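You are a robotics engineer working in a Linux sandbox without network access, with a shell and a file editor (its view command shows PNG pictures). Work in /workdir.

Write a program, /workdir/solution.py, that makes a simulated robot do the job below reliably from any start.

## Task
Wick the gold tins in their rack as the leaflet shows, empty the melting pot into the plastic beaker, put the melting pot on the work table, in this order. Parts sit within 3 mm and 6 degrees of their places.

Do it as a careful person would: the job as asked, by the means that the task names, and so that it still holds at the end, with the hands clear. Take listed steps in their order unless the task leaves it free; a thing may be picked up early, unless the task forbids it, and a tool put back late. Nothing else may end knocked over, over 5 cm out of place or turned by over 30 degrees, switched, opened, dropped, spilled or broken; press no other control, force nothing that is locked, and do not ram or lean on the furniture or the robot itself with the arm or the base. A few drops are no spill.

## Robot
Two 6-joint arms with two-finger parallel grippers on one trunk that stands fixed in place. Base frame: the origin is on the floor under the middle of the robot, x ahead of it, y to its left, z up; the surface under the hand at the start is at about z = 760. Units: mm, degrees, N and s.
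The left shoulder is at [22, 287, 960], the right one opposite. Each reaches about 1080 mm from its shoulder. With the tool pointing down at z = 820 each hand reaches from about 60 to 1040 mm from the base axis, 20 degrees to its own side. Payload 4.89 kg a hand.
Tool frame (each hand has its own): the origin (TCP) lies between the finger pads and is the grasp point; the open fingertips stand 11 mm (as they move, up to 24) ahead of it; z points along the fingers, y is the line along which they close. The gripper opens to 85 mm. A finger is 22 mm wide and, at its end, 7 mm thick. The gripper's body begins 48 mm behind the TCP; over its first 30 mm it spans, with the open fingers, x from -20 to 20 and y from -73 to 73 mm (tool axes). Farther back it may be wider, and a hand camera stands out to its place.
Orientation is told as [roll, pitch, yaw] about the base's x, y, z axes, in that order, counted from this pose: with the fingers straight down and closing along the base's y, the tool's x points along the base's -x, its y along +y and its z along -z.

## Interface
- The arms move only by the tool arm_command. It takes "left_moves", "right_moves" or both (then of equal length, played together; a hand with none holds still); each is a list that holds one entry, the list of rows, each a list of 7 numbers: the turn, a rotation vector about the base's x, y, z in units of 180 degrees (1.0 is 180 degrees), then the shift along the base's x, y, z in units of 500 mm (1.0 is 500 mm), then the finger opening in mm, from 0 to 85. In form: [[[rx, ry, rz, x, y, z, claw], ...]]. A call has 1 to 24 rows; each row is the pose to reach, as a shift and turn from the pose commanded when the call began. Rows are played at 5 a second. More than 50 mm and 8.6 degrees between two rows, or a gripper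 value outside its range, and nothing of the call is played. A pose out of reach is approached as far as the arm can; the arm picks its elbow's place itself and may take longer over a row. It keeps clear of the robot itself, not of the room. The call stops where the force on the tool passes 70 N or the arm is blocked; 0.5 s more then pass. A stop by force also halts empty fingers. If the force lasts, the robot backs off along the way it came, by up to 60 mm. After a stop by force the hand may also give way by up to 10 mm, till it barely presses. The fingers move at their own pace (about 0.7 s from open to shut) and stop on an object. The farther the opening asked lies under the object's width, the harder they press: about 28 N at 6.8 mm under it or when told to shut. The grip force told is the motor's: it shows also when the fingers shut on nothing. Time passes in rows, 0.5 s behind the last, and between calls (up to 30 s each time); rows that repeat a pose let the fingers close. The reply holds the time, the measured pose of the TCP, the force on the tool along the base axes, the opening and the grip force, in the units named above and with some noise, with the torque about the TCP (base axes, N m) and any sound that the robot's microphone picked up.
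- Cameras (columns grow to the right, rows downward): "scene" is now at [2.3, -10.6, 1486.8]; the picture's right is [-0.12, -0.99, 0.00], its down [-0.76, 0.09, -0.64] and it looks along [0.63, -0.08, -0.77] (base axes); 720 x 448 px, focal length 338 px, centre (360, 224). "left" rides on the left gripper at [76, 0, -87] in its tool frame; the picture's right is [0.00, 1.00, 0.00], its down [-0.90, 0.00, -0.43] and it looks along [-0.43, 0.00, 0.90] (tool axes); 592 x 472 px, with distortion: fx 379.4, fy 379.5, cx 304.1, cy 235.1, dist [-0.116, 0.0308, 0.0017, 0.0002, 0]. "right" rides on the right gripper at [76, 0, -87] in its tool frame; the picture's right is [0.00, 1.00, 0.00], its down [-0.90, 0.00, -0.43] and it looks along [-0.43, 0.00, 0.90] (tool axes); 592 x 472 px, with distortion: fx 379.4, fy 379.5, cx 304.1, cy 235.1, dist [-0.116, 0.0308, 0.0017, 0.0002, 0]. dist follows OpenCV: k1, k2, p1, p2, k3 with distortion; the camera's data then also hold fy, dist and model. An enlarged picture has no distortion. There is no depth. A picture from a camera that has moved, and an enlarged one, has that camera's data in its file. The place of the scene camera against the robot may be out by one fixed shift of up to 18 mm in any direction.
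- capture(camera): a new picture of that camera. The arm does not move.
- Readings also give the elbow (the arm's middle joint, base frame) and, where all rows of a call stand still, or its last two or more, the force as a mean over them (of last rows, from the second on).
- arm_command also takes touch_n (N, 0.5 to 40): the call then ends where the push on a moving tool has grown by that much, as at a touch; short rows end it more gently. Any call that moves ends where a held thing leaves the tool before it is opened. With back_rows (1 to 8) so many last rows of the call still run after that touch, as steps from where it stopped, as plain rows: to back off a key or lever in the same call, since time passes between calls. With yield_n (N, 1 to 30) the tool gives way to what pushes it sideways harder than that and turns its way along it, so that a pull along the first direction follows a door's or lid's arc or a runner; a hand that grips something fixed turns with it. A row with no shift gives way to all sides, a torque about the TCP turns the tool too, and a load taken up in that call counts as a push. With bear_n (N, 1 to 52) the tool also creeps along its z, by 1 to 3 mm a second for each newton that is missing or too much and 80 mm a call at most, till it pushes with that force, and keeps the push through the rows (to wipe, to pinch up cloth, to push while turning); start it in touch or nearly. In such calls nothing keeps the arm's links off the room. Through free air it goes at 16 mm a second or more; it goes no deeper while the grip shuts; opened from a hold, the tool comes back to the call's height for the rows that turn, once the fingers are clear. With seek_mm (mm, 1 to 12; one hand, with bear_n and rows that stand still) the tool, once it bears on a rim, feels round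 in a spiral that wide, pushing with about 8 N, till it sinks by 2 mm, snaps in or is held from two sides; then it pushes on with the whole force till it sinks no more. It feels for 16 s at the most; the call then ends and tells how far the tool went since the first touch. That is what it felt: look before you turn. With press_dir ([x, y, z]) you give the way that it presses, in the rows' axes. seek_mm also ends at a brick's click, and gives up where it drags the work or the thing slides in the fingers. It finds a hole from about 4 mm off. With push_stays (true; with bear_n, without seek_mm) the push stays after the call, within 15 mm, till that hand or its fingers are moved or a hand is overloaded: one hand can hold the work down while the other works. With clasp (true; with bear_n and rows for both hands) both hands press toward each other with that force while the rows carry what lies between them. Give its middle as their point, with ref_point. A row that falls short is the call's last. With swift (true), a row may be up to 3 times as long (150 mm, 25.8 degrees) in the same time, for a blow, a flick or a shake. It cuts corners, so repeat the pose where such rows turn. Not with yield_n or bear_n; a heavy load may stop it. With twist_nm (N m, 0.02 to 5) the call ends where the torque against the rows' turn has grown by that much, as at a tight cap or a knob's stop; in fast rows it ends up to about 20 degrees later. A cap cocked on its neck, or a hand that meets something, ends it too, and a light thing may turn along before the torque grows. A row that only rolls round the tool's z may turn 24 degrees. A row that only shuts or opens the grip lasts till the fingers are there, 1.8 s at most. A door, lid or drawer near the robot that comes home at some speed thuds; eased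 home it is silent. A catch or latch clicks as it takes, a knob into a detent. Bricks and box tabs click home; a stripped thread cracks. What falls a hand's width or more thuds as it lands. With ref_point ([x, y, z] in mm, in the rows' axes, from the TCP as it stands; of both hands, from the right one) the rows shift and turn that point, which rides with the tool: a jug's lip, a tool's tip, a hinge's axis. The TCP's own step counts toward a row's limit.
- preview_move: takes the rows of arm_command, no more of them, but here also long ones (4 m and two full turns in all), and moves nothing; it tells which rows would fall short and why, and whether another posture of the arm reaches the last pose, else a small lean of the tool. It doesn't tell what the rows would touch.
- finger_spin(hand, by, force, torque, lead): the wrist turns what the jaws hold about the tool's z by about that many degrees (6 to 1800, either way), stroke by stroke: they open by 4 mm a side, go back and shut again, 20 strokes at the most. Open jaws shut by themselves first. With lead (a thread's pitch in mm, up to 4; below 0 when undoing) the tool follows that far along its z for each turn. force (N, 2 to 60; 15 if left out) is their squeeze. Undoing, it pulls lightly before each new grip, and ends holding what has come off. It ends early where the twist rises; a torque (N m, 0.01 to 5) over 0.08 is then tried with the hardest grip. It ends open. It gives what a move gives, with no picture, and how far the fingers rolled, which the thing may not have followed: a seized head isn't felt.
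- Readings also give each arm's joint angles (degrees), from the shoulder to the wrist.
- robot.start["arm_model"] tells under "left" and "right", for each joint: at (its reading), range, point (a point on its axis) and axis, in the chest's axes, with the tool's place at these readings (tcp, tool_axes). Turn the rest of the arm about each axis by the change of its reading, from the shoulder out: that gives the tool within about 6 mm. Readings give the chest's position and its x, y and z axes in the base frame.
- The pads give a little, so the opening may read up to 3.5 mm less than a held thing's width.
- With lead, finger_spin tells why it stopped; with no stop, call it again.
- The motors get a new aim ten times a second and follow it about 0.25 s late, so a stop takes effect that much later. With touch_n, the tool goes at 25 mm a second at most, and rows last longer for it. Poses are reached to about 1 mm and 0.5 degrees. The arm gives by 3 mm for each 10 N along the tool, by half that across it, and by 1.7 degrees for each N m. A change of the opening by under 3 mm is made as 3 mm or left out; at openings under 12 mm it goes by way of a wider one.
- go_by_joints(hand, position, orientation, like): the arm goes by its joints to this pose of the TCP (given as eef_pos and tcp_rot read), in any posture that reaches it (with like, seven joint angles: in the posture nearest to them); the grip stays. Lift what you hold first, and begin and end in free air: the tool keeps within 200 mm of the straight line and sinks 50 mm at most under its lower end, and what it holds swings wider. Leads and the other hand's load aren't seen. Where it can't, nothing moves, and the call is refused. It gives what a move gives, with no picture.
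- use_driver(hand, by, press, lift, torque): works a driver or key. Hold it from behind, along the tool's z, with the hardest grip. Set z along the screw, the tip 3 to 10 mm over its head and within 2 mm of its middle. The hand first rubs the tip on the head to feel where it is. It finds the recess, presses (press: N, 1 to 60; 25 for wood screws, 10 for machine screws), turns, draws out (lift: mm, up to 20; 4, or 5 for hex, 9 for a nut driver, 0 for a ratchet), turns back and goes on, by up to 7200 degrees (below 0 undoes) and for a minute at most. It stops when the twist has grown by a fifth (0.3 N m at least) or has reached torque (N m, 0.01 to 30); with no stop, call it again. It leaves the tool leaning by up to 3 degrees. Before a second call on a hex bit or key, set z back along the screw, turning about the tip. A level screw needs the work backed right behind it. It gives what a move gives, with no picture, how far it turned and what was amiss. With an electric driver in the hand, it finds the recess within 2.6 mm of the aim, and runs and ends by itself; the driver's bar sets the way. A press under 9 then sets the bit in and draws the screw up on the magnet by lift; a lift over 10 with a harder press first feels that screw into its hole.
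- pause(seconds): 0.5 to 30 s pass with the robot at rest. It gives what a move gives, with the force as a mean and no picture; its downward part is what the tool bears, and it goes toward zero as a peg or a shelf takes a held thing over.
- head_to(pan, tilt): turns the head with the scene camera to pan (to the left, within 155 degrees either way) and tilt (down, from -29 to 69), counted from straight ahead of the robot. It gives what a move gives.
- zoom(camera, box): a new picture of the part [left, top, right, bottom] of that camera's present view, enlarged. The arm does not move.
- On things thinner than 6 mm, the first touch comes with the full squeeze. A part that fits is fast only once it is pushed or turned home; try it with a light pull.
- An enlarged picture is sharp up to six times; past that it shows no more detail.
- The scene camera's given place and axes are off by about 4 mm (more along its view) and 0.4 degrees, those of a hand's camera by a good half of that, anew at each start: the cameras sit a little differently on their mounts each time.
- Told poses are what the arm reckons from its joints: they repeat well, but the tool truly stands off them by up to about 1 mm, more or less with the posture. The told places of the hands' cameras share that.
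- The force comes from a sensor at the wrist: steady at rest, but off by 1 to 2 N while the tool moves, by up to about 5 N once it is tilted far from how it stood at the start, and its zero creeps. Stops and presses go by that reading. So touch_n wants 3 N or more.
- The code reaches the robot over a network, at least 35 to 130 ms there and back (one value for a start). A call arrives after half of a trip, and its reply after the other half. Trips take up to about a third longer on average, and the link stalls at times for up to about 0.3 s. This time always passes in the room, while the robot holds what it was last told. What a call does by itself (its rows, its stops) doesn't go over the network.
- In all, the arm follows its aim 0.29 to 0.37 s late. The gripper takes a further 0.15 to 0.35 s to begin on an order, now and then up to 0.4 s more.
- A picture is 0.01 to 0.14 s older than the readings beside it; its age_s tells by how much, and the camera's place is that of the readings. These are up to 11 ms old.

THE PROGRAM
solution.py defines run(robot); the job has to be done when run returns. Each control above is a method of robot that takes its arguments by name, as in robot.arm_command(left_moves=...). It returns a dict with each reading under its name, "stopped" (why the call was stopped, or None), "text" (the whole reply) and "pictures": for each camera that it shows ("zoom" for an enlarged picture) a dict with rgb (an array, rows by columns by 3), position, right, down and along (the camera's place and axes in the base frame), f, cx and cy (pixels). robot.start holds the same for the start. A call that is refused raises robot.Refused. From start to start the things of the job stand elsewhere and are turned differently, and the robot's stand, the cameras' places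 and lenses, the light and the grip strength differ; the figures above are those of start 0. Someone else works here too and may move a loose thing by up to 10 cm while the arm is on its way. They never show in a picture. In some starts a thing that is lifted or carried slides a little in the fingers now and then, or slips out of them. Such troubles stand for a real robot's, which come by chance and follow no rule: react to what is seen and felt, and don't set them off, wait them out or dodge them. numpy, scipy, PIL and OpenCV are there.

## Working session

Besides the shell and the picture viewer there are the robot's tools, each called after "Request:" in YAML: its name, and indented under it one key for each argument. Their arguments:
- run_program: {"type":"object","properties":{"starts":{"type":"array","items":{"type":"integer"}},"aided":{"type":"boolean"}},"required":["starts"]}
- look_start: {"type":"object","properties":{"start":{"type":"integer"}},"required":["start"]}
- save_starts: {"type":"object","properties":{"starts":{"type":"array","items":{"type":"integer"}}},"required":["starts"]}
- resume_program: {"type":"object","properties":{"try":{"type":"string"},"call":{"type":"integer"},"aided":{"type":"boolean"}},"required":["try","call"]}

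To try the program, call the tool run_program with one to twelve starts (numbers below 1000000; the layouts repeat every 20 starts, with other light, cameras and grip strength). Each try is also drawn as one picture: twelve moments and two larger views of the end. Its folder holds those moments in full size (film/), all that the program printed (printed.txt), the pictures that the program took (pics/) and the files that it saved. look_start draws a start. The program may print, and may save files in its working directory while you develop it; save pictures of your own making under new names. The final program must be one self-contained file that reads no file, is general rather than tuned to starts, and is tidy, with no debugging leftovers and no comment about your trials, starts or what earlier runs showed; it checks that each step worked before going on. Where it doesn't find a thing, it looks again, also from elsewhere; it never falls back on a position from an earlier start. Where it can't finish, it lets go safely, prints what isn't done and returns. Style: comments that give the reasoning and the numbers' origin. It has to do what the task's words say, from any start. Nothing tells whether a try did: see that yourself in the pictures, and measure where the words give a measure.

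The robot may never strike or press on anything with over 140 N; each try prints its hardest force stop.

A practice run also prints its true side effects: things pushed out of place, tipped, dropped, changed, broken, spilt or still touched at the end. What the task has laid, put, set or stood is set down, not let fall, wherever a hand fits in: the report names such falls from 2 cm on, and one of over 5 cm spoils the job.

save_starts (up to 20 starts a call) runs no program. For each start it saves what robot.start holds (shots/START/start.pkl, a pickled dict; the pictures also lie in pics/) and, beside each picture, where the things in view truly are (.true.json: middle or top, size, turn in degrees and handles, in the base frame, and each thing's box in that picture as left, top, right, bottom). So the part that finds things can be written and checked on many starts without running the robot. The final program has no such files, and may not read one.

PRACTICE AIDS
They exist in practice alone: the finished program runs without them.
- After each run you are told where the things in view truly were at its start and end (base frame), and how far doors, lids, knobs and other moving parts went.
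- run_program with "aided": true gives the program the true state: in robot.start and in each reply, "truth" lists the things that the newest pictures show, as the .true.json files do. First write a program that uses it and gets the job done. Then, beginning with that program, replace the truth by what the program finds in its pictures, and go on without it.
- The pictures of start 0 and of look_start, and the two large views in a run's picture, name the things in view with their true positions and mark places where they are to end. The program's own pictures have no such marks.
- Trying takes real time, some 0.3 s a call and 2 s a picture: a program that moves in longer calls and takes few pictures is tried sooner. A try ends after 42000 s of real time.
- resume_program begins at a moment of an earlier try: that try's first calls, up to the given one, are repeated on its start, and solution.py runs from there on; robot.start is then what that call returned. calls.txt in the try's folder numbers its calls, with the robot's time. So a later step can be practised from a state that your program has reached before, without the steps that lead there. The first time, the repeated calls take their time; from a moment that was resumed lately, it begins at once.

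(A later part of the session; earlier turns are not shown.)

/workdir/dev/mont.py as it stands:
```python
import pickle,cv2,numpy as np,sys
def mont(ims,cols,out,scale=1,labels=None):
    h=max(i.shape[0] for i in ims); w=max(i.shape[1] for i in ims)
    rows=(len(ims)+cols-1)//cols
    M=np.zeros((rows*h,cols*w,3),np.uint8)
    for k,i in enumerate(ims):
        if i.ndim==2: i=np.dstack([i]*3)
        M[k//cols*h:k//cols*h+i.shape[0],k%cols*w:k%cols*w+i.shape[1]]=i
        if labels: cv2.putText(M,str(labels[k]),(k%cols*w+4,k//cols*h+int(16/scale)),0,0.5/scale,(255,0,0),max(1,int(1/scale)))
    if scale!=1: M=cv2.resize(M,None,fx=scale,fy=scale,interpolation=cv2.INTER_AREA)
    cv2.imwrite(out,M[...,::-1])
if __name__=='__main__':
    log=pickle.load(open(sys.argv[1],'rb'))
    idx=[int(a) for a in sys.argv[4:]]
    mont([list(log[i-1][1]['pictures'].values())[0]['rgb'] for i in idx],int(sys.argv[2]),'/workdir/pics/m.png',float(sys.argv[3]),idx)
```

```bash
cd /workdir; cat src/f_wicking.py src/g_pouring.py
```

```text
# ---------------------------------------------------------------- wicking the tins

HOVER = 70.0  # the hand camera's axis meets the tool's this far ahead of the TCP


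class Placer:
    """One arm bringing the parts of one kind to their seats."""

    def __init__(self, bench, arm, kind):
        self.bench, self.arm, self.kind = bench, arm, kind
        self.held = None  # the part in the hand, in the tool's frame

    def fill(self):
        bench, kind = self.bench, self.kind
        for attempt in range(len(kind.seats) + 10):
            if len(bench.placed[kind]) == len(kind.seats):
                return
            if not bench.loose[kind]:
                bench.search(self.arm, kind, bench.store[kind])
                continue
            thing = min(bench.loose[kind], key=lambda thing: apart(thing.pos, bench.rack.pos))
            # The far seats first, so that nothing is carried over a placed part; but a part on the rack stays near.
            free = sorted((seat for seat in kind.seats if seat not in bench.placed[kind]),
                          key=lambda seat: apart(bench.rack.at(seat), thing.pos))
            seat = free[0 if bench.on_rack(thing.pos) else -1]
            try:
                self.fetch(thing)
                self.put(seat)
                self.inspect(seat)
            except Lost as lost:
                print("  lost", lost, self.arm.pos)
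                self.held = None
                bench.search(self.arm, kind, self.arm.pos)
        raise Trouble(f"only {len(bench.placed[kind])} of the {len(kind.seats)} {kind.name}s are in place")

    # ------------------------------------------------------------ taking a part

    def grasp_pose(self, thing, angles):
        axes = tool_axes(*angles)
        tips = thing.at(self.kind.grip_height * UP) + 11 * abs(axes[2, 0]) * UP  # a leaning fingertip has a lower corner
        return tips - fingertip(self.kind.shut) * axes[:, 2]

    def plan_grasp(self, thing):
        """The yaw and lean with the most room, upright and near the present yaw if that has enough."""
        arm, kind = self.arm, self.kind
        yaws = np.arange(-195, 196, 15) if kind.is_round else thing.yaw + np.arange(-360, 361, 180)
        obstacles, best = self.bench.obstacles(thing), (-np.inf, None, 0)
        for lean in (0, 12, -12, 24, -24):
            for yaw in sorted(yaws, key=lambda yaw: abs(yaw - arm.angles[0])):
                angles, cost = (yaw, lean, 0), 0.2 * abs(lean) + 0.01 * abs(yaw - arm.angles[0])
                if 10 - cost > best[0]:
                    pos = self.grasp_pose(thing, angles)
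                    gap = min(clearance(arm, pos + shift, angles, kind.wide, obstacles)
                              for shift in (0, -HOVER * tool_axes(*angles)[:, 2], HOVER * UP))
                    best = max(best, (min(gap, 10) - cost, angles, gap), key=lambda plan: plan[0])
        if best[2] < 0.5:
            raise Trouble(f"there is no room to grip a {kind.name}")
        return best[1]

    def fetch(self, thing):
        bench, arm, kind = self.bench, self.arm, self.kind
        angles = self.plan_grasp(thing)
        arm.claw = kind.wide
        bench.travel(arm, self.grasp_pose(thing, angles) - HOVER * tool_axes(*angles)[:, 2], angles)
        bench.loose[kind].remove(thing)
        # One picture tells the depth less well than the several that found the part.
        seen = fit(kind.outline, thing, [arm.look(kind.corners(thing), 10)], (3, 3, 0, 0, 0, 0 if kind.is_round else 3))
        if seen.support < 0.45:
            raise Lost(f"a {kind.name} has been moved")
        if not kind.is_round:
            angles = (angles[0] + wrap(seen.yaw - thing.yaw, 180), angles[1], 0)
        pos = self.grasp_pose(seen, angles)
        arm.move(pos - 30 * tool_axes(*angles)[:, 2], angles, step=20.0)
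        if not arm.move(pos, step=4.0, touch_n=4.0):
            arm.grip(kind.shut)
            self.held = seen.seen_from(arm.pos, arm.axes)
            # The pads have centred the part and turned it into their plane.
            self.held.pos[1] = 0
            self.held.axes = turn([1, 0, 0], -np.degrees(np.arcsin(self.held.axes[1, 2]))) @ self.held.axes
        arm.move(pos + HOVER * UP, step=20.0)
        print("  grip", arm.opening, arm.squeeze, np.round(angles))
        if self.held is None or arm.opening < kind.shut + 1:
            raise Lost(f"the fingers missed a {kind.name}")

    def measure_held(self):
        """Measures the part in the hand anew, as it may have slid."""
        arm, kind = self.arm, self.kind
        view = arm.look(kind.corners(self.held.carried_by(arm.pos, arm.axes)), 14).in_hand()
        # A wick shows little but its tab, which tells neither depth nor tilt.
        leeway = {TIN: (3, 1, 3, 1, 5, 0), WICK: (3, 1, 0, 0, 0, 0), BAR: (3, 1, 3, 1, 5, 2)}[kind]
        outline = {TIN: held_tin_outline, WICK: TAB_OUTLINE, BAR: BAR_OUTLINE}[kind]
        best = fit(outline, self.held, [view], leeway)
        if best.support < 0.7:
            slips = [(0, 0)] if kind is WICK else itertools.product((0, 6), (-15, 0, 15))
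            fits = [fit(outline, Thing(self.held.pos + [along, 0, down], turn([0, 1, 0], pitch) @ self.held.axes), [view], leeway)
                    for (down, pitch), along in itertools.product(slips, (-9, -6, -3, 0, 3, 6, 9))]
            best = max([best] + fits, key=lambda thing: thing.support + 0.15 * (thing is best))
        if arm.opening < kind.shut + 1:
            raise Lost(f"a {kind.name} has slipped out")
        if best.support < 0.45:
            raise Trouble(f"the {kind.name} in the hand can't be made out")
        self.held = best

    # ------------------------------------------------------------ seating it

    def pose_for(self, foot, yaw):
        """The tool's pose, near this yaw, that has the held part upright with its foot at a place."""
        axes = spin(yaw - tool_angles(self.held.axes.T, 0)[0]) @ self.held.axes.T
        if not self.kind.is_round:
            axes = spin(wrap(self.bench.rack.yaw - heading(axes @ self.held.axes[:, 0]), 180)) @ axes
        return foot - axes @ self.held.pos, tool_angles(axes, yaw)

    def foot(self):
        return self.arm.pos + self.arm.axes @ self.held.pos

    def plan_put(self, seat):
        """The yaw with the most room at the seat, near the present one if that has enough."""
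        arm, obstacles, plans = self.arm, self.bench.obstacles(), []
        for yaw in np.arange(-195, 196, 15):
            poses = [self.pose_for(self.bench.rack.at(seat) + lift * UP, yaw) for lift in (0, HOVER)]
            gap = min(clearance(arm, *pose, self.kind.wide, obstacles) for pose in poses)
            plans.append((min(gap, 10) - 0.01 * abs(poses[0][1][0] - arm.angles[0]), poses[0][1][0]))
        return max(plans)[1]

    def put(self, seat):
        bench, arm, kind = self.bench, self.arm, self.kind
        for attempt in range(6):
            yaw, corners = self.plan_put(seat), kind.corners(self.held)
            # Over the pins; higher where the rack has to be looked for.
            above = bench.rack.at(seat) + (PIN_TOP + 14 - seat[2]) * UP
            bench.travel(arm, *self.pose_for(above, yaw), (corners.min(0), corners.max(0)))
            if not bench.measure_rack(arm, arm.look()):
                bench.travel(arm, *self.pose_for(above + 150 * UP, yaw), (corners.min(0), corners.max(0)))
                bench.measure_rack(arm, arm.look())
                continue
            self.measure_held()
            place = bench.rack.at(seat)
            if apart(self.foot(), place) > 12:
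                continue
            # From this height over its seat on, the part has to be in line.
            entry = {TIN: RACK_TOP - POCKET_FLOOR, WICK: 6.0, BAR: PIN_TOP - PIN_SHOULDER}[kind]
            # The wick's depth in the hand is the least sure, and only the tin's floor can stop it.
            doubt = 8.0 if kind is WICK else 3.0
            touched = (arm.move(*self.pose_for(place + (entry + 12) * UP, yaw), step=5.0, touch_n=4.0)
                       or arm.sink(self.held.pos, place, entry + np.array([9, 6, 4, 2]), 1.0 if kind.is_round else 0.0))
            before = self.foot() - place
            touched = touched or arm.move(arm.aim_pos - (self.foot()[2] - place[2] + doubt + 1) * UP, step=1.5, touch_n=3.0)
            print("  put", kind.name, before.round(1), (self.foot() - place).round(1), arm.force, arm.opening, arm.squeeze, arm.angles.round(1), bool(touched))
            high = self.foot()[2] - place[2]
            if kind is WICK and high < doubt:
                # The touch has told how far along the camera's line of sight the tab is.
                sight = self.held.pos - MOUNT
                self.held.pos -= sight * high / (arm.axes @ sight)[2]
            if touched and abs(high) < (1.5 if kind is WICK else doubt):
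                arm.grip(kind.wide - 6 * (kind is not WICK))
                self.held = None
                arm.move(arm.pos + HOVER * UP, step=20.0)
                return
            arm.move(arm.pos + (above[2] - self.foot()[2]) * UP, step=10.0)
        raise Trouble(f"a {kind.name} won't go into its place")

    def inspect(self, seat):
        """Sees how the part sits. One picture tells depth poorly, so a doubtful part is left to a search."""
        bench, arm, kind = self.bench, self.arm, self.kind
        bench.travel(arm, *arm.camera_at(bench.rack.at(seat), 220, arm.angles[0], 23))
        bench.measure_rack(arm, arm.look())
        guess = Thing(bench.rack.at(seat), bench.rack.axes)
        outline, leeway = {TIN: (TIN_RIM, (3, 3, 0, 4, 4, 0)), WICK: (wick_outline, (4, 4, 0, 0, 0, 0)),
                           BAR: (BAR_OUTLINE, (3, 3, 3, 0, 3, 2))}[kind]
        seen = fit(outline, guess, [arm.look(kind.corners(guess), 10)], leeway)
        if seen.support < 0.6 or not bench.seated(kind, seen):
            raise Lost(f"a {kind.name} doesn't sit well")
# ---------------------------------------------------------------- emptying the pot

# The handle is two wires, between which the pot can swing in the fingers. Gripped near the bowl with the tool
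# leaning this much, the handle's end comes up against the gripper's body, which stops the swing.
HANDLE_GRIP, HANDLE_LEAN, PAD_MIDDLE = 107.0, 63.0, 4.5
FULL_ROLL = 88.0  # the bowl's wall is level at about 75 degrees; past 90 the handle would swing free
CARRY_LEVEL = 195.0  # of the pot's rim over the table: its bottom then clears the beaker by 30 mm


class Pourer:
    """The left hand handles the pot, while the right hand's camera keeps an eye on the beaker."""

    def __init__(self, bench):
        self.bench, self.arm = bench, bench.left
        self.held = None  # the pot in the tool's frame
        self.spots = []  # bare places for the pot, with the room round each
        self.watched = None  # how well the beaker shows from where the right hand is

    def look_round(self):
        """Finds room for the pot, and the beaker anew, before the pot is in the hand."""
        bench, arm = self.bench, self.arm
        middle = np.r_[(bench.rack.pos + bench.store[BAR])[:2] / 2 + [120, 0], bench.table[arm]]
        views = []
        for shift in ((0, 0, 0), (0, 150, 0), (60, 300, 0)):
            views += bench.views_of(arm, middle + shift, [(380, -50, 22), (400, -10, 12), (380, 25, 22)])
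            grid = Grid(middle + [0, 100, 0], (220, 320), 1.5)
            room = bare_cloth(views, grid, bench.table[arm]) if views else np.zeros(grid.xy.shape[:2])
            # The pot stands on a base of 45 mm radius.
            self.spots = [spot for spot in best_places(grid, room[None], [0], bench.table[arm], 15, 12) if spot.support > 54]
            if self.spots:
                break
        else:
            raise Trouble("there is no bare place on the table for the pot")
        print("  spots", [(s.pos[:2].round(), round(s.support)) for s in self.spots[:4]])
        bench.park(arm)
        self.watch_beaker()

    def watch_beaker(self):
        bench, arm = self.bench, self.bench.right
        middle = bench.beaker.pos - 30 * UP
        view = bench.find_beaker(arm, bench.views_of(arm, middle, [(360, 10, 30), (360, 60, 35)]), middle, 40)
        self.watched = fit(BEAKER_OUTLINE, bench.beaker, [view], (2, 2, 0, 0, 0, 0), (2.5, 1.2), 0.015).support

    def beaker_stays(self):
        beaker = self.bench.beaker
        view = self.bench.right.look(beaker.pos - 30 * UP, 75)
        seen = fit(BEAKER_OUTLINE, beaker, [view], (2, 2, 0, 0, 0, 0), (2.5, 1.2), 0.015)
        return seen.support > 0.65 * self.watched and apart(seen.pos, beaker.pos) < 3

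    def grasp_pose(self, pot):
        angles = (pot.yaw + 180, HANDLE_LEAN, 0)
        return pot.at([-HANDLE_GRIP, 0, HANDLE_LEVEL]) - PAD_MIDDLE * tool_axes(*angles)[:, 2], angles

    def take(self):
        bench, arm = self.bench, self.arm
        arm.flip(arm.pos, (180, 50, 0))
        for attempt in range(4):
            arm.claw = 55.0
            pos, angles = self.grasp_pose(bench.pot)
            bench.travel(arm, pos + HOVER * UP, angles)
            bench.pot.pos[2] = bench.table[arm] + HOT_PLATE + POT_DEPTH  # one picture would tell the height less well
            pot = fit(POT_OUTLINE, bench.pot, [arm.look()], (3, 3, 0, 0, 0, 2), (5, 2.5, 1.2))
            if pot.support > 0.45:
                pos, angles = self.grasp_pose(pot)
                bench.pot = pot
                arm.move(pos + 25 * UP, angles, step=20.0)
                if not arm.move(pos, step=4.0, touch_n=3.0):
                    arm.grip(0)
                    print("  pot grip", arm.opening, arm.squeeze, arm.pos - pos)
                    if 28 < arm.opening < 40:  # across both wires
                        self.held = pot.seen_from(arm.pos, arm.axes)
                        arm.move(pos + 12 * UP, step=2.0)
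                        arm.move(pos + (bench.table[arm] + CARRY_LEVEL - pot.pos[2]) * UP, step=6.0)
                        return self.measure_held()
                    arm.grip(55)
                arm.move(pos + HOVER * UP, step=10.0)
            bench.find_pot([], bench.pot.pos)
        raise Trouble("the melting pot can't be gripped")

    def measure_held(self):
        """The pot sags in the fingers by a few degrees, and may slide."""
        view = self.arm.look().in_hand()
        pads, best = np.array([0, 0, PAD_MIDDLE]), Thing(self.held.pos)
        for slide, sag in itertools.product((0, 6, 12), (0, 3, 6, -3, 9, 12, 16, 20)):
            swing = turn([0, 1, 0], -sag)
            guess = Thing(pads + swing @ (self.held.at([slide, 0, 0]) - pads), swing @ self.held.axes)
            best = max(best, fit(POT_RIM, guess, [view], (3, 1, 3, 1, 3, 0), (4, 2, 1.2)), key=lambda pot: pot.support)
            if best.support > 0.78:
                break
        print("  pot held", best.pos.round(1), tool_angles(best.axes.T, 180).round(1), best.support, self.arm.opening)
        if best.support < 0.5:
            raise Trouble("the melting pot in the hand can't be made out")
        self.held = best

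    def pose_for(self, point, place, yaw, roll=0.0):
        """The tool's pose that has this point of the pot at a place, with the handle level, pointing
        away from the yaw, and the pot rolled about it to the right."""
        angles = (yaw + 180, tool_angles(self.held.axes.T, 180)[1], -roll)
        return place - tool_axes(*angles) @ self.held.at(point), angles

    def carry(self, pos, angles):
        """Slowly, so that the wax doesn't slop."""
        self.bench.travel(self.arm, pos, angles, without=[self.bench.pot], step=12.0, turn_step=2.5)

    def pour_pose(self, yaw, roll):
        """The lip stays 10 mm short of the beaker's middle, as the stream arches, and sinks as the bowl's
        bottom swings clear of the beaker."""
        side = np.copysign(1, roll)
        lip = self.bench.beaker.pos + spin(yaw) @ [0, 10 * side, np.interp(abs(roll), [0, 40, 60, 80], [80, 45, 28, 22])]
        return self.pose_for([0, -POT_LIP * side, 0], lip, yaw, roll)

    def plan_pour(self):
        """The yaw and the side with the most room; rather to the right, where the right camera sees past the pot."""
        obstacles, plans = self.bench.obstacles(self.bench.pot, self.bench.beaker), []
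        for side, yaw in itertools.product((1, -1), np.arange(-50, 31, 10)):
            gap = min(clearance(self.arm, *self.pour_pose(yaw, side * roll), 40, obstacles) for roll in (1, 30, 60, FULL_ROLL))
            plans.append((min(gap, 25) + 8 * side - 0.1 * abs(yaw - self.bench.pot.yaw), gap, yaw, side))
        print("  pour plan", max(plans))
        if max(plans)[1] < 5:
            raise Trouble("there is no room to pour")
        return max(plans)[2:]

    def roll(self, yaw, side, first, last, step):
        rolls = np.linspace(first, last, int(abs(last - first) / step) + 2)[1:]
        stopped = self.arm.follow([self.pour_pose(yaw, side * roll) for roll in rolls])
        if stopped:
            raise Trouble(f"the pour was stopped: {stopped}")

    def empty(self):
        bench, arm = self.bench, self.arm
        home = arm.aim_pos, arm.angles
        for attempt in range(4):
            yaw, side = self.plan_pour()
            pos, angles = self.pour_pose(yaw, side * 0.1)
            self.carry(np.r_[pos[:2], home[0][2]], angles)
            self.measure_held()
            arm.move(*self.pour_pose(yaw, side * 0.1), step=6.0, turn_step=2.0)
            if self.beaker_stays():
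                self.roll(yaw, side, 0.1, 20, 2.0)  # no wax runs yet
                if self.beaker_stays():
                    break
                self.roll(yaw, side, 20, 0.1, 2.0)
            arm.move(np.r_[arm.aim_pos[:2], home[0][2]], step=6.0)
            self.carry(*home)
            self.watch_beaker()
        else:
            raise Trouble("the beaker doesn't stay in its place")
        self.roll(yaw, side, 20, FULL_ROLL, 0.7)
        arm.weigh()
        bench.robot.pause(seconds=4)
        arm.look(); bench.right.look()
        self.roll(yaw, side, FULL_ROLL, 0.1, 3.0)
        arm.move(np.r_[arm.aim_pos[:2], home[0][2]], step=10.0)
        self.measure_held()

    def set_down(self):
        bench, arm = self.bench, self.arm
        bench.park(bench.right)
        obstacles, plans = bench.obstacles(bench.pot), []
        for spot, yaw in itertools.product(self.spots, np.arange(-80, 61, 10)):
            bowl = np.min(apart(obstacles, spot.pos) - obstacles[:, 3]) - POT_RADIUS
            if bowl > 0:
                poses = [self.pose_for([0, 0, -POT_DEPTH], spot.pos + lift * UP, yaw) for lift in (0, CARRY_LEVEL - POT_DEPTH)]
                gap = min(clearance(arm, *pose, 55, obstacles) for pose in poses)
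                plans.append((min(gap, 20) + min(spot.support, 72) - 0.05 * abs(yaw), gap, yaw, spot))
        plans = [plan for plan in plans if plan[1] > 4]
        if not plans:
            raise Trouble("there is no room to set the pot down")
        _, gap, yaw, spot = max(plans, key=lambda plan: plan[0])
        print("  set plan", gap, yaw, spot.pos, spot.support)
        self.carry(*self.pose_for([0, 0, 0], spot.pos + CARRY_LEVEL * UP, yaw))
        self.measure_held()
        self.lower(spot.pos, yaw)
        view = arm.look()
        pot = fit(POT_OUTLINE, Thing(spot.pos + POT_DEPTH * UP, spin(yaw)), [view], (5, 5, 1, 3, 3, 3), (5, 2.5, 1.2))
        bench.pot = pot
        if pot.support < 0.4 or pot.tilt > 4:
            raise Trouble("the melting pot doesn't stand flat on the table")
        bench.park(arm)

    def lower(self, place, yaw):
        """Lowers the pot until what is under it bears its weight (2.5 N when empty), lets go and rises."""
        arm = self.arm
        arm.move(*self.pose_for([0, 0, -POT_DEPTH], place + 12 * UP, yaw), step=10.0, touch_n=8.0)
        hanging = arm.weigh()
        for depth in (0, 3, 6, 9, 12):
            touched = arm.move(*self.pose_for([0, 0, -POT_DEPTH], place - depth * UP, yaw), step=1.5, touch_n=3.0)
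            w = arm.weigh()
            print("  lower", depth, touched, w - hanging, arm.pos)
            if touched or w > hanging + 1.2:
                break
        arm.grip(55)
        self.held = None
        arm.move(arm.pos + HOVER * UP, step=8.0)


def run(robot):
    bench = Bench(robot)
    bench.survey_left()
    Placer(bench, bench.left, TIN).fill()
    bench.park(bench.left)
    bench.survey_right()
    Placer(bench, bench.right, WICK).fill()
    Placer(bench, bench.right, BAR).fill()
    for seat in BAR.seats:
        side = bench.rack.yaw + (-90 if seat[1] > 0 else 90)
        for v in bench.views_of(bench.right, bench.rack.at(seat) - 5 * UP, [(220, wrap(side), 30)], 55):
            for p in POCKETS:
                if p[1] == seat[1]:
                    fit(wick_outline, Thing(bench.rack.at(p + UP)), [v], (3, 3, 0, 0, 0, 0))
    bench.park(bench.right)
    pourer = Pourer(bench)
    pourer.look_round()
    pourer.take()
    pourer.empty()
    pourer.set_down()
```

```bash
cd /workdir; cat build.sh dev/log.py dev/rep.sh dev/util.py; ls dev runs
```

```text
#!/bin/bash
cd /workdir; python3 - "$@" <<'P'
import glob,sys
s='\n\n'.join(open(f).read() for f in sorted(glob.glob('src/*.py')))
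open('dev/sol.py','w').write(s)
open('solution.py','w').write(s+''.join(open(f).read() for f in sys.argv[1:]))
P


# ---- dev logging
import pickle as _pk, sys as _sys, traceback as _tb
np.set_printoptions(suppress=True); _LOG=[]; _run=run; _fit=fit; _out=open('dev.txt','w')
def _p(*a): print(*a,file=_out,flush=True)
print0=print
def _vd(v): return {k:x for k,x in v.__dict__.items() if k!='cache'}
_T=[0]
def fit(outline,guess,views,*a,**k):
    r=_fit(outline,guess,views,*a,**k); who=_sys._getframe(1).f_code.co_name
    name=outline.__name__ if callable(outline) else next((n for n,x in globals().items() if x is outline),'?')
    _LOG.append((who,name,[_vd(v) for v in views],guess.__dict__.copy(),r.__dict__.copy()))
    if who not in('<listcomp>','fit_beaker') and not(who=='measure' and a[0][3]): _p(len(_LOG)-1,'t%.0f'%_T[0],who,name,r.pos.round(2),'d',(r.pos-guess.pos).round(2),'rot',np.degrees(Rotation.from_matrix(r.axes@guess.axes.T).as_rotvec()).round(1),'s%.2f'%r.support)
    return r
_MOVES=[]; _follow=Arm.follow
def _f(s,poses,**k):
    try: return _follow(s,poses,**k)
    finally: _MOVES.append((_sys._getframe(2).f_code.co_name,s.name,_T[0],np.array(poses[-1][0]),np.array(poses[-1][1]),s.pos,s.axes,s.joints,s.force,s.opening,s.squeeze,k))
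Arm.follow=_f
class _P:
    def __init__(s,r): s.r=r; s.n=0
    def __getattr__(s,n):
        f=getattr(s.r,n)
        if n in('start','Refused'): return f
        def g(**k):
            r=f(**k); s.n+=1; _T[0]=r.get('time',_T[0])
            if r.get('stopped') and 'as much as was asked' not in r['stopped']: _p('   call',s.n,'t%.0f'%_T[0],'STOP',r['stopped'][:200])
            snd=[l for l in r.get('text','').split('\n') if 'sound' in l.lower() or 'hear' in l.lower()]
            if snd: _p('   call',s.n,snd)
            return r
        return g
def run(robot):
    global print
    P=_P(robot)
    def print(*a,**k):
        if 'file' in k: return print0(*a,**k)
        _p('   call',P.n,*a)
        if not str(a[0]).startswith(' '): print0(*a)
    try: _run(P)
    except Exception: _p(_tb.format_exc()); print0(_tb.format_exc()[-100:])
    _pk.dump(_LOG,open('fits.pkl','wb')); _pk.dump(_MOVES,open('moves.pkl','wb'))
#!/bin/bash
# rep.sh RUN pattern [n]
for d in /workdir/runs/$1*; do echo "== $(basename $d)"; grep -E "$2" $d/dev.txt | cut -c1-${4:-170} | sed -E 's/ +/ /g; s/\[ /[/g' | head -${3:-60}; done
import pickle,glob,numpy as np,cv2,sol
from sol import *
from mont import mont
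np.set_printoptions(precision=2,suppress=True,linewidth=170)
def mkview(d):
    v=View.__new__(View); v.__dict__.update(d); v.cache={}; return v
def loadlog(f):
    log,T=pickle.load(open(f,'rb'))
    return {k:[mkview(d) for d in v] for k,v in log.items()},T
def tr(T,n): return [t for k,t in T.items() if k[0]==n]
def show(ims,cols,scale=1,labels=None): mont(ims,cols,'/workdir/pics/m.png',scale,labels)
def dots(v,P,im=None,col=(255,0,255),r=12):
    im=v.rgb.copy() if im is None else im
    for u in v.project(np.reshape(P,(-1,3))): cv2.circle(im,tuple(np.clip(u*16,-1e5,1e5).round().astype(int).tolist()),r,col,-1,cv2.LINE_AA,4)
    return im
def data():
    return {s:({k:[mkview(d) for d in v] for k,v in l.items()},T) for s,(l,T) in pickle.load(open('/workdir/dev/data.pkl','rb')).items()}
def over(v,th,outline,im=None,r=12,col=(255,0,255)):
    rows=outline((v.eye-th.pos)@th.axes) if callable(outline) else outline
    return dots(v,th.at(rows[:,:3]),im,col,r)
def crop(v,im,P,m,size=300):
    u=v.project(P); h=m*pixels_per_mm(v,P); M=np.array([[size/2/h,0,size/2-u[0]*size/2/h],[0,size/2/h,size/2-u[1]*size/2/h]])
    return cv2.warpAffine(im,M,(size,size),flags=cv2.INTER_CUBIC)
def resid(v,th,outline,reach=1.0,faint=.03):
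    rows=outline((v.eye-th.pos)@th.axes) if callable(outline) else outline
    P=th.at(rows[:,:3]); e,a,vis,f=edges_near(v,P,rows[:,3:6]@th.axes.T,rows[:,6],reach,faint)
    r=((e-v.project(P))*a).sum(1)/pixels_per_mm(v,th.pos); r[~f]=np.nan; return rows,r
def fits(run):
    out=[]
    for who,name,vs,g,r in pickle.load(open(glob.glob(f'/workdir/runs/{run}/fits.pkl')[0],'rb')):
        G,R=Thing.__new__(Thing),Thing.__new__(Thing); G.__dict__=g; R.__dict__=r
        out.append((who,getattr(sol,name,None),[mkview(v) for v in vs],G,R))
    return out
def showfits(run,idx,cols=3,scale=1,r=14,mask=False,gain=1):
    F=fits(run); ims=[]
    for i in idx:
        who,o,vs,g,t=F[i]
        for v in vs[:2]:
            im=np.clip(v.rgb*float(gain),0,255).astype(np.uint8)
            if mask: im[cv2.Canny((open_view(v)*255).astype(np.uint8),50,100)>0]=(0,255,0)
            ims.append(over(v,t,o,im,r=r))
    show(ims,cols,scale)
dev:
ba.py
cal.py
cal0.pkl
cal2.py
data.pkl
exp1.py
exp2.py
exp3.py
gather.py
hand.py
lib0.py
log.py
m2.py
m3.py
meas.py
mont.py
rep.sh
sol.py
t1.py
t10.py
t11.py
t12.py
t13.py
t14.py
t15.py
t16.py
t2.py
t3.py
t4.py
t5.py
t6.py
t7.py
t8.py
t9.py
util.py

runs:
002_start1
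003_start0
004_start0
005_start0
006_start0
007_start0
008_start0
009_start0
010_start22
010_start26
011_start24
011_start25
011_start27
011_start29
011_start32
011_start33
011_start35
011_start37
012_start0
013_start0
014_start0
014_start2
015_start0
015_start2
016_start0
016_start2
017_start0
017_start2
018_start2
019_start2
020_start2
021_start2
022_start1
022_start3
022_start4
022_start5
022_start6
022_start7
```

```bash
cd /workdir; ls runs/022_start1 runs/022_start1/film; cat runs/022_start1/dev.txt | cut -c1-190 | sed -E 's/ +/ /g; s/\[ /[/g' | head -150
```

```text
runs/022_start1:
calls.txt
dev.txt
film
film.png
fits.pkl
moves.pkl
pics
printed.txt
solution.py

runs/022_start1/film:
00_0s.png
01_30s.png
02_72s.png
03_104s.png
04_132s.png
05_166s.png
06_205s.png
07_256s.png
08_322s.png
09_426s.png
10_527s.png
11_655s.png
0 t44 measure tin_outline [537.99 312.94 764.06] d [-0.14 0.13 -0.09] rot [0. 0. 0.] s0.91
1 t44 measure tin_outline [611.12 324.14 763.74] d [0.5 0.07 -0.41] rot [0. 0. 0.] s0.89
2 t44 measure tin_outline [605.29 252.42 763.76] d [0.91 -0.39 -0.39] rot [0. 0. 0.] s0.88
3 t44 measure tin_outline [524.78 250.67 764.21] d [-0.85 1.6 0.06] rot [0. 0. 0.] s0.79
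4 t44 measure tin_outline [537.99 312.94 764.04] d [-1.38 0.13 3.89] rot [0. 0. 0.] s0.92
5 t44 measure tin_outline [605.32 252.41 763.71] d [-1.56 0.85 3.56] rot [0. 0. 0.] s0.88
6 t44 measure tin_outline [611.14 324.14 763.71] d [-0.74 0.07 3.55] rot [0. 0. 0.] s0.89
7 t44 measure tin_outline [524.8 250.61 764.1 ] d [-0.83 1.55 3.95] rot [0. 0. 0.] s0.77
8 t44 find_pot POT_OUTLINE [926.21 406.02 895.45] d [0.4 -1.02 0.3 ] rot [0. 0. -0.4] s0.60
16 t72 fetch tin_outline [605.36 252.39 763.71] d [0.04 -0.02 0. ] rot [0. 0. 0.] s0.93
 call 27 grip 38.0 4.3 [30 0 0]
17 t85 measure_rack RACK_OUTLINE [639.56 95.04 759.92] d [-0.44 -0.96 -0.08] rot [0. 0. 0.2] s0.27
18 t85 measure_rack RACK_OUTLINE [646.83 94.77 759.84] d [-1.17 0.77 -0.31] rot [0. 0. 0.7] s0.79
19 t85 measure_rack RACK_OUTLINE [584.81 96.49 759.45] d [0.81 -3.51 -0.7 ] rot [0. 0. 2.7] s0.50
20 t85 measure_held held_tin_outline [-0.36 0.07 32.73] d [0.12 0.07 -0.56] rot [-0.2 0.5 0. ] s1.00
 call 36 put tin [-0.1 -0.3 10.2] [0.4 -0.4 0.4] [-0.3 -0.2 1. ] 37.6 6.5 [60. -0.4 -0.2] True
21 t104 measure_rack RACK_OUTLINE [646.82 94.99 759.59] d [-0.02 0.21 -0.25] rot [0. 0. -0.] s0.92
22 t104 inspect TIN_RIM [677.32 62.68 771.59] d [0.24 -0.59 0. ] rot [-0.6 0.3 0. ] s0.95
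23 t107 fetch tin_outline [524.95 250.6 764.21] d [0.18 -0.07 0. ] rot [0. 0. 0.] s0.96
 call 47 grip 37.0 2.5 [60 0 0]
24 t120 measure_rack RACK_OUTLINE [647.12 94.95 759.65] d [0.3 -0.03 0.06] rot [0. 0. 0.1] s0.86
25 t120 measure_held held_tin_outline [0.09 -0.07 32.97] d [0.02 -0.07 -0.01] rot [0.2 0.5 0. ] s1.00
 call 56 put tin [0.2 0.3 9.5] [0.1 0.1 -1.6] [0.1 -0.2 1.4] 37.0 2.4 [45. -0.2 -0.1] True
26 t137 measure_rack RACK_OUTLINE [646.91 94.83 759.62] d [-0.21 -0.13 -0.04] rot [0. 0. -0.] s0.92
27 t137 inspect TIN_RIM [615.76 64.78 771.62] d [0.53 0.27 0. ] rot [-0.5 -0.1 0. ] s0.95
28 t140 fetch tin_outline [610.87 324.23 763.74] d [-0.25 0.09 0. ] rot [0. 0. 0.] s0.94
 call 67 grip 37.3 4.9 [45 0 0]
29 t154 measure_rack FILLED_RACK_OUTLINE [646.73 94.59 760.04] d [-0.18 -0.24 0.43] rot [0. 0. -0.] s0.76
30 t154 measure_held held_tin_outline [-0.25 0.02 32.12] d [-0.15 0.02 -0.23] rot [-0.1 0.4 -0. ] s1.00
 call 76 put tin [0.2 0.1 9.7] [0.5 -0.1 0.1] [-0.3 -0.2 1. ] 37.3 5.7 [60. -1.5 -0.8] True
31 t171 measure_rack FILLED_RACK_OUTLINE [646.6 94.85 759.61] d [-0.13 0.26 -0.44] rot [0. 0. 0.] s0.96
32 t171 inspect TIN_RIM [677.76 124.39 771.61] d [-0.53 -0.75 0. ] rot [-0.6 0.9 -0. ] s0.96
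33 t174 fetch tin_outline [537.82 313.13 764.04] d [-0.17 0.19 0. ] rot [0. 0. 0.] s0.92
 call 87 grip 37.3 4.2 [60 0 0]
34 t187 measure_rack FILLED_RACK_OUTLINE [646.88 94.88 759.79] d [0.28 0.03 0.18] rot [0. 0. 0.] s0.85
35 t187 measure_held held_tin_outline [0.35 -0.04 33.66] d [0.19 -0.04 -0.4 ] rot [0.2 0.5 0. ] s1.00
 call 96 put tin [0.5 -0. 9.7] [0.3 0.1 0.1] [0.1 -0.3 0.6] 37.3 3.9 [45. -0. 0.2] True
36 t205 measure_rack FILLED_RACK_OUTLINE [646.75 94.84 759.76] d [-0.13 -0.04 -0.03] rot [0. 0. -0.] s0.91
37 t205 inspect TIN_RIM [617.15 126.33 771.76] d [0.71 -0.19 0. ] rot [-0.5 0. 0. ] s0.97
38 t231 measure BAR_OUTLINE [627.3 -128.68 774.03] d [1.3 -0.68 -0.78] rot [0. 0. -0.9] s0.77
39 t231 measure BAR_OUTLINE [577.43 -130.64 774.22] d [1.43 -0.64 -0.58] rot [0. 0. -0.8] s0.76
40 t231 measure wick_outline [460.8 -126.27 759.17] d [-0.2 -0.27 -1.63] rot [0. 0. 0.] s0.82
41 t231 measure wick_outline [461.05 -203.83 758.75] d [0.05 -0.83 -2.05] rot [0. 0. 0.] s0.80
42 t231 measure wick_outline [516.64 -110.73 763.95] d [-0.36 0.27 3.14] rot [0. 0. 0.] s0.77
43 t231 measure wick_outline [461.64 -65.96 759.6 ] d [-0.36 0.04 -1.2 ] rot [0. 0. 0.] s0.75
44 t237 fetch wick_outline [516.73 -110.81 763.95] d [0.09 -0.08 0. ] rot [0. 0. 0.] s0.97
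 call 122 grip 2.3 15.9 [0 0 0]
45 t251 measure_rack FILLED_RACK_OUTLINE [646.58 95.14 759.23] d [-0.17 0.3 -0.53] rot [0. 0. -0.] s0.86
46 t251 measure_held TAB_OUTLINE [0.92 0.09 51.46] d [0.75 0.09 0. ] rot [0. 0. 0.] s0.85
 call 131 put wick [-0.3 0.2 7.4] [0.1 -0.1 0.6] [0.1 0.2 0.1] 2.3 16.4 [0. -0.1 -0.5] True
47 t268 measure_rack FILLED_RACK_OUTLINE [646.64 95.36 759.16] d [0.06 0.22 -0.07] rot [0. 0. -0.] s0.90
48 t268 inspect wick_outline [679.52 125.43 772.16] d [1.17 -0.19 0. ] rot [0. 0. 0.] s0.88
49 t271 fetch wick_outline [461.52 -66.25 759.6 ] d [-0.11 -0.29 0. ] rot [0. 0. 0.] s0.88
 call 142 grip 2.3 15.8 [0 0 0]
50 t284 measure_rack FILLED_RACK_OUTLINE [646.7 95.61 759.09] d [0.06 0.25 -0.07] rot [0. 0. -0.] s0.91
51 t284 measure_held TAB_OUTLINE [0.21 0.13 51.4 ] d [0.81 0.13 0. ] rot [0. 0. 0.] s0.96
 call 151 put wick [-0.2 0. 7.9] [-0.2 -0.1 0.8] [-0.4 0.8 1. ] 2.3 15.8 [0. 0.2 -0.5] True
52 t301 measure_rack FILLED_RACK_OUTLINE [646.72 95.49 759.06] d [0.02 -0.12 -0.03] rot [0. 0. -0.] s0.94
53 t301 inspect wick_outline [677.99 63.73 772.06] d [1.02 -0.03 0. ] rot [0. 0. 0.] s0.88
54 t304 fetch wick_outline [460.67 -126.26 759.17] d [-0.13 0.01 0. ] rot [0. 0. 0.] s0.56
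 call 162 grip 2.3 15.9 [0 0 0]
55 t318 measure_rack FILLED_RACK_OUTLINE [646.64 95.07 759.37] d [-0.07 -0.42 0.31] rot [0. 0. 0.1] s0.91
56 t318 measure_held TAB_OUTLINE [-0.08 0.18 50.53] d [-0.1 0.18 0. ] rot [0. 0. 0.] s0.84
 call 171 put wick [0.5 0.1 7.9] [0.5 0.1 -0.3] [0.3 0. 0.2] 2.3 16.3 [0. 0.5 -0.5] True
57 t335 measure_rack FILLED_RACK_OUTLINE [646.53 95.09 759.02] d [-0.11 0.02 -0.35] rot [0. 0. -0.] s0.91
58 t335 inspect wick_outline [617.49 126.49 772.02] d [1.25 -0.29 0. ] rot [0. 0. 0.] s0.87
 call 176 lost a wick doesn't sit well [602.7 126.6 884.5]
59 t346 measure wick_outline [486.09 259.27 757.97] d [-0.61 1.67 -2.83] rot [0. 0. 0.] s0.55
66 t346 measure wick_outline [616.99 126.09 772.69] d [-0.71 0.49 -0.12] rot [0. 0. 0.] s0.83
67 t346 measure wick_outline [616.95 126.09 772.82] d [2.25 0.49 -6.98] rot [0. 0. 0.] s0.86
68 t351 fetch wick_outline [487.78 261.29 759.55] d [-0.58 -0.11 0. ] rot [0. 0. 0.] s0.28
 call 184 lost a wick has been moved [486.4 258.3 880.3]
69 t363 measure wick_outline [430.06 124.21 762.03] d [-0.34 -0.09 1.23] rot [0. 0. 0.] s0.49
76 t363 measure wick_outline [631.47 188.79 762.29] d [-0.93 0.49 1.49] rot [0. 0. 0.] s0.35
83 t368 fetch wick_outline [430.76 120.25 758.42] d [0.77 0.63 0. ] rot [0. 0. 0.] s0.31
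 call 192 lost a wick has been moved [430.6 124.8 879.1]
84 t390 fetch wick_outline [461.54 -203.12 758.75] d [0.49 0.72 0. ] rot [0. 0. 0.] s0.85
 call 207 grip 2.3 15.5 [90 0 0]
85 t404 measure_rack FILLED_RACK_OUTLINE [646.64 95.27 758.91] d [0.11 0.18 -0.11] rot [0. 0. -0.] s0.92
86 t404 measure_held TAB_OUTLINE [0.28 0.15 51.05] d [0.53 0.15 0. ] rot [0. 0. 0.] s0.76
 call 216 put wick [-0.3 -0. 7.9] [-0.2 0.3 -0.1] [-0.4 -0.1 -0.4] 2.3 16.0 [90. -0.2 0.5] True
87 t421 measure_rack FILLED_RACK_OUTLINE [646.76 95.32 759.03] d [0.12 0.06 0.12] rot [0. 0. 0.1] s0.97
88 t421 inspect wick_outline [615.02 66.01 772.03] d [-0.06 1. 0. ] rot [0. 0. 0.] s0.87
89 t424 fetch BAR_OUTLINE [627.47 -128.5 774.03] d [0.17 0.18 0. ] rot [0. 0. 0.] s0.89
 call 227 grip 15.8 21.8 [92. 0. 0.]
90 t437 measure_rack FILLED_RACK_OUTLINE [646.68 95.04 759.22] d [-0.08 -0.28 0.19] rot [0. 0. -0.1] s0.75
91 t437 measure_held BAR_OUTLINE [0.61 0.29 23.41] d [0.23 0.29 -1.26] rot [0. -0.4 -0.2] s0.92
 call 236 put bar [0.3 0.1 26.7] [-0.1 0.1 0.9] [-0.6 -0.1 -0.1] 15.8 21.4 [88.5 0.2 0. ] True
92 t455 measure_rack FILLED_RACK_OUTLINE [646.48 95.62 759.11] d [-0.2 0.58 -0.12] rot [0. 0. -0.1] s0.77
93 t455 inspect BAR_OUTLINE [678.01 94.27 795.92] d [0.54 -0.56 0.81] rot [0. 0.4 -0. ] s0.88
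94 t458 fetch BAR_OUTLINE [577.7 -130.68 774.22] d [0.26 -0.04 0. ] rot [0. 0. -0.1] s0.86
 call 247 grip 15.8 22.0 [92. 0. 0.]
95 t472 measure_rack FILLED_RACK_OUTLINE [646.76 95.25 759.16] d [0.27 -0.37 0.05] rot [0. 0. 0.1] s0.71
96 t472 measure_held BAR_OUTLINE [-0.2 0.21 23.72] d [-0.6 0.21 -0.96] rot [0. -0.5 -0.1] s0.83
 call 256 put bar [-0. -0.1 26.8] [0.4 0.4 1.7] [-0.3 0.6 0.7] 15.8 21.5 [88.7 0.9 0. ] True
97 t489 measure_rack FILLED_RACK_OUTLINE [646.6 95.23 759.01] d [-0.16 -0.03 -0.15] rot [0. 0. -0.] s0.72
98 t489 inspect BAR_OUTLINE [615.95 95.92 796.57] d [0.34 -0.02 1.56] rot [-0. 0.3 0.1] s0.86
99 t494 run wick_outline [676.69 63.41 772.01] d [-0.19 -0.11 0. ] rot [0. 0. 0.] s0.69
100 t494 run wick_outline [678.54 125.57 772.01] d [0.24 0.07 0. ] rot [0. 0. 0.] s0.76
101 t501 run wick_outline [615.74 65.48 772.01] d [0.84 0.54 0. ] rot [0. 0. 0.] s0.69
102 t501 run wick_outline [618.21 126.79 772.01] d [1.9 -0.14 0. ] rot [0. 0. 0.] s0.68
 call 273 spots [(array([766., -25.]), 61), (array([719., -57.]), 59), (array([754., -34.]), 57), (array([781., -22.]), 55)]
124 t547 watch_beaker BEAKER_OUTLINE [792.13 243.29 867.4 ] d [-0.03 -0.01 0. ] rot [0. 0. 0.] s0.74
125 t555 take POT_OUTLINE [927.3 409.24 895.15] d [1.09 3.22 0. ] rot [0. 0. 1.2] s0.61
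 call 296 pot grip 33.7 21.5 [0.45122781 -0.62136012 -0.09503827]
126 t568 measure_held POT_RIM [50.03 -0.52 96.37] d [-1.3 0.49 -1.36] rot [0.7 -0.3 -0. ] s0.61
127 t568 measure_held POT_RIM [45.34 -0.48 100.22] d [-1.03 0.53 -0.07] rot [-0.1 -1.1 -0. ] s0.86
 call 299 pot held [45.3 -0.5 100.2] [179.8 67.2 0. ] 0.85625 33.7
 call 299 pour plan (np.float64(32.869561491515995), 100.0, np.int64(-20), 1)
128 t573 measure_held POT_RIM [45.56 -0.22 98.74] d [0.21 0.26 -1.48] rot [0.5 -0.4 -0. ] s0.86
 call 301 pot held [45.6 -0.2 98.7] [179.3 67.6 0.2] 0.85625 33.7
129 t574 beaker_stays BEAKER_OUTLINE [792.14 243.29 867.4 ] d [-0.03 -0.01 0. ] rot [0. 0. 0.] s0.68
130 t577 beaker_stays BEAKER_OUTLINE [792.22 243.33 867.4 ] d [0.06 0.03 0. ] rot [0. 0. 0.] s0.68
131 t616 measure_held POT_RIM [45.52 0.54 97.51] d [-0.03 0.76 -1.23] rot [0.3 -0.6 -0. ] s0.71
132 t616 measure_held POT_RIM [43.28 0.99 99.45] d [2.72 1.22 -1.55] rot [-2.6 0.8 0. ] s0.68
133 t616 measure_held POT_RIM [36.86 -0.14 106.37] d [1.41 0.09 3.38] rot [-0.2 0.5 0. ] s0.46
134 t616 measure_held POT_RIM [48.96 0.63 95.7 ] d [-1.47 0.85 -0.53] rot [-2.2 -0.6 -0. ] s0.60
135 t616 measure_held POT_RIM [29.71 2.5 108.25] d [-0.55 2.72 3.54] rot [0.4 1.3 0. ] s0.19
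136 t616 measure_held POT_RIM [25.22 -0.22 101.93] d [0.26 0.01 -4.23] rot [-0.2 -0.8 -0. ] s0.32
137 t616 measure_held POT_RIM [17.83 -0.73 109.01] d [0.02 -0.5 1.37] rot [0. -1. -0.] s0.41
138 t616 measure_held POT_RIM [9.05 -0.73 112.95] d [-1.52 -0.51 4.3 ] rot [0. 0.8 0. ] s0.34
139 t616 measure_held POT_RIM [47.05 2.22 103.16] d [-0.8 2.51 -1.13] rot [-2.5 -0.3 -0. ] s0.53
140 t616 measure_held POT_RIM [43.59 -0.67 101.93] d [1.03 -0.38 -4.73] rot [-1.9 1.4 0. ] s0.61
141 t616 measure_held POT_RIM [39.62 -0.27 104.75] d [2.47 0.03 -3.99] rot [0.2 2.7 0. ] s0.59
142 t616 measure_held POT_RIM [51.97 0.27 109.98] d [-1.03 0.57 8.33] rot [-0.3 1.2 0. ] s0.44
143 t616 measure_held POT_RIM [31.2 -0.93 113.31] d [-0.45 -0.63 2.77] rot [0.1 1. 0. ] s0.32
144 t616 measure_held POT_RIM [24.72 -0.9 118.93] d [-1.33 -0.6 6.88] rot [0.5 0.5 0. ] s0.33
145 t616 measure_held POT_RIM [17.45 -0.6 110.37] d [-1.03 -0.3 -3.24] rot [-0.2 -0.7 -0. ] s0.38
146 t616 measure_held POT_RIM [12.5 -0.75 113.11] d [1.67 -0.45 -1.53] rot [-0. -0.5 -0. ] s0.47
147 t616 measure_held POT_RIM [48.06 -0.48 111.94] d [-2.07 -0.11 2.1 ] rot [1.5 0.5 0. ] s0.52
148 t616 measure_held POT_RIM [43.86 0.54 115.12] d [-0.68 0.92 2.81] rot [-1.1 0.3 0. ] s0.48
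149 t616 measure_held POT_RIM [40.14 0.59 116.38] d [1.3 0.96 1.88] rot [0.2 1.9 0. ] s0.36
150 t616 measure_held POT_RIM [54.69 0.02 106.77] d [-0.88 0.39 -0.3 ] rot [-0.2 -1.2 -0. ] s0.39
151 t616 measure_held POT_RIM [34.11 -0.54 110.89] d [1.08 -0.16 -5.49] rot [0.1 1. 0. ] s0.33
152 t616 measure_held POT_RIM [27.26 -1.32 113.84] d [0.13 -0.95 -4.12] rot [-0.1 -1.6 -0. ] s0.40
153 t616 measure_held POT_RIM [16.25 -0.66 126.85] d [-2.9 -0.29 7.27] rot [-0.2 0.1 0. ] s0.37
154 t616 measure_held POT_RIM [10.16 -0.76 120.21] d [-0.92 -0.39 -0.42] rot [0.1 0.7 0. ] s0.42
 call 318 pot held [45.5 0.5 97.5] [179. 68.3 0.3] 0.7125 33.7
 call 319 set plan 25.495600694766512 20 [765.79915177 -25.38733043 760.15208102] 61.41628646850586
155 t632 measure_held POT_RIM [45. 0.04 99.69] d [-0.52 -0.5 2.18] rot [-0.4 0.6 0. ] s0.84
 call 322 pot held [45. 0. 99.7] [179.4 67.7 0.2] 0.84375 33.7
 call 326 lower 0 None 2.4 [663.4 -63.3 819.9]
156 t650 set_down POT_OUTLINE [767.91 -25.83 823.95] d [2.11 -0.45 0.8 ] rot [-0.2 -0.6 -0.2] s0.88
```

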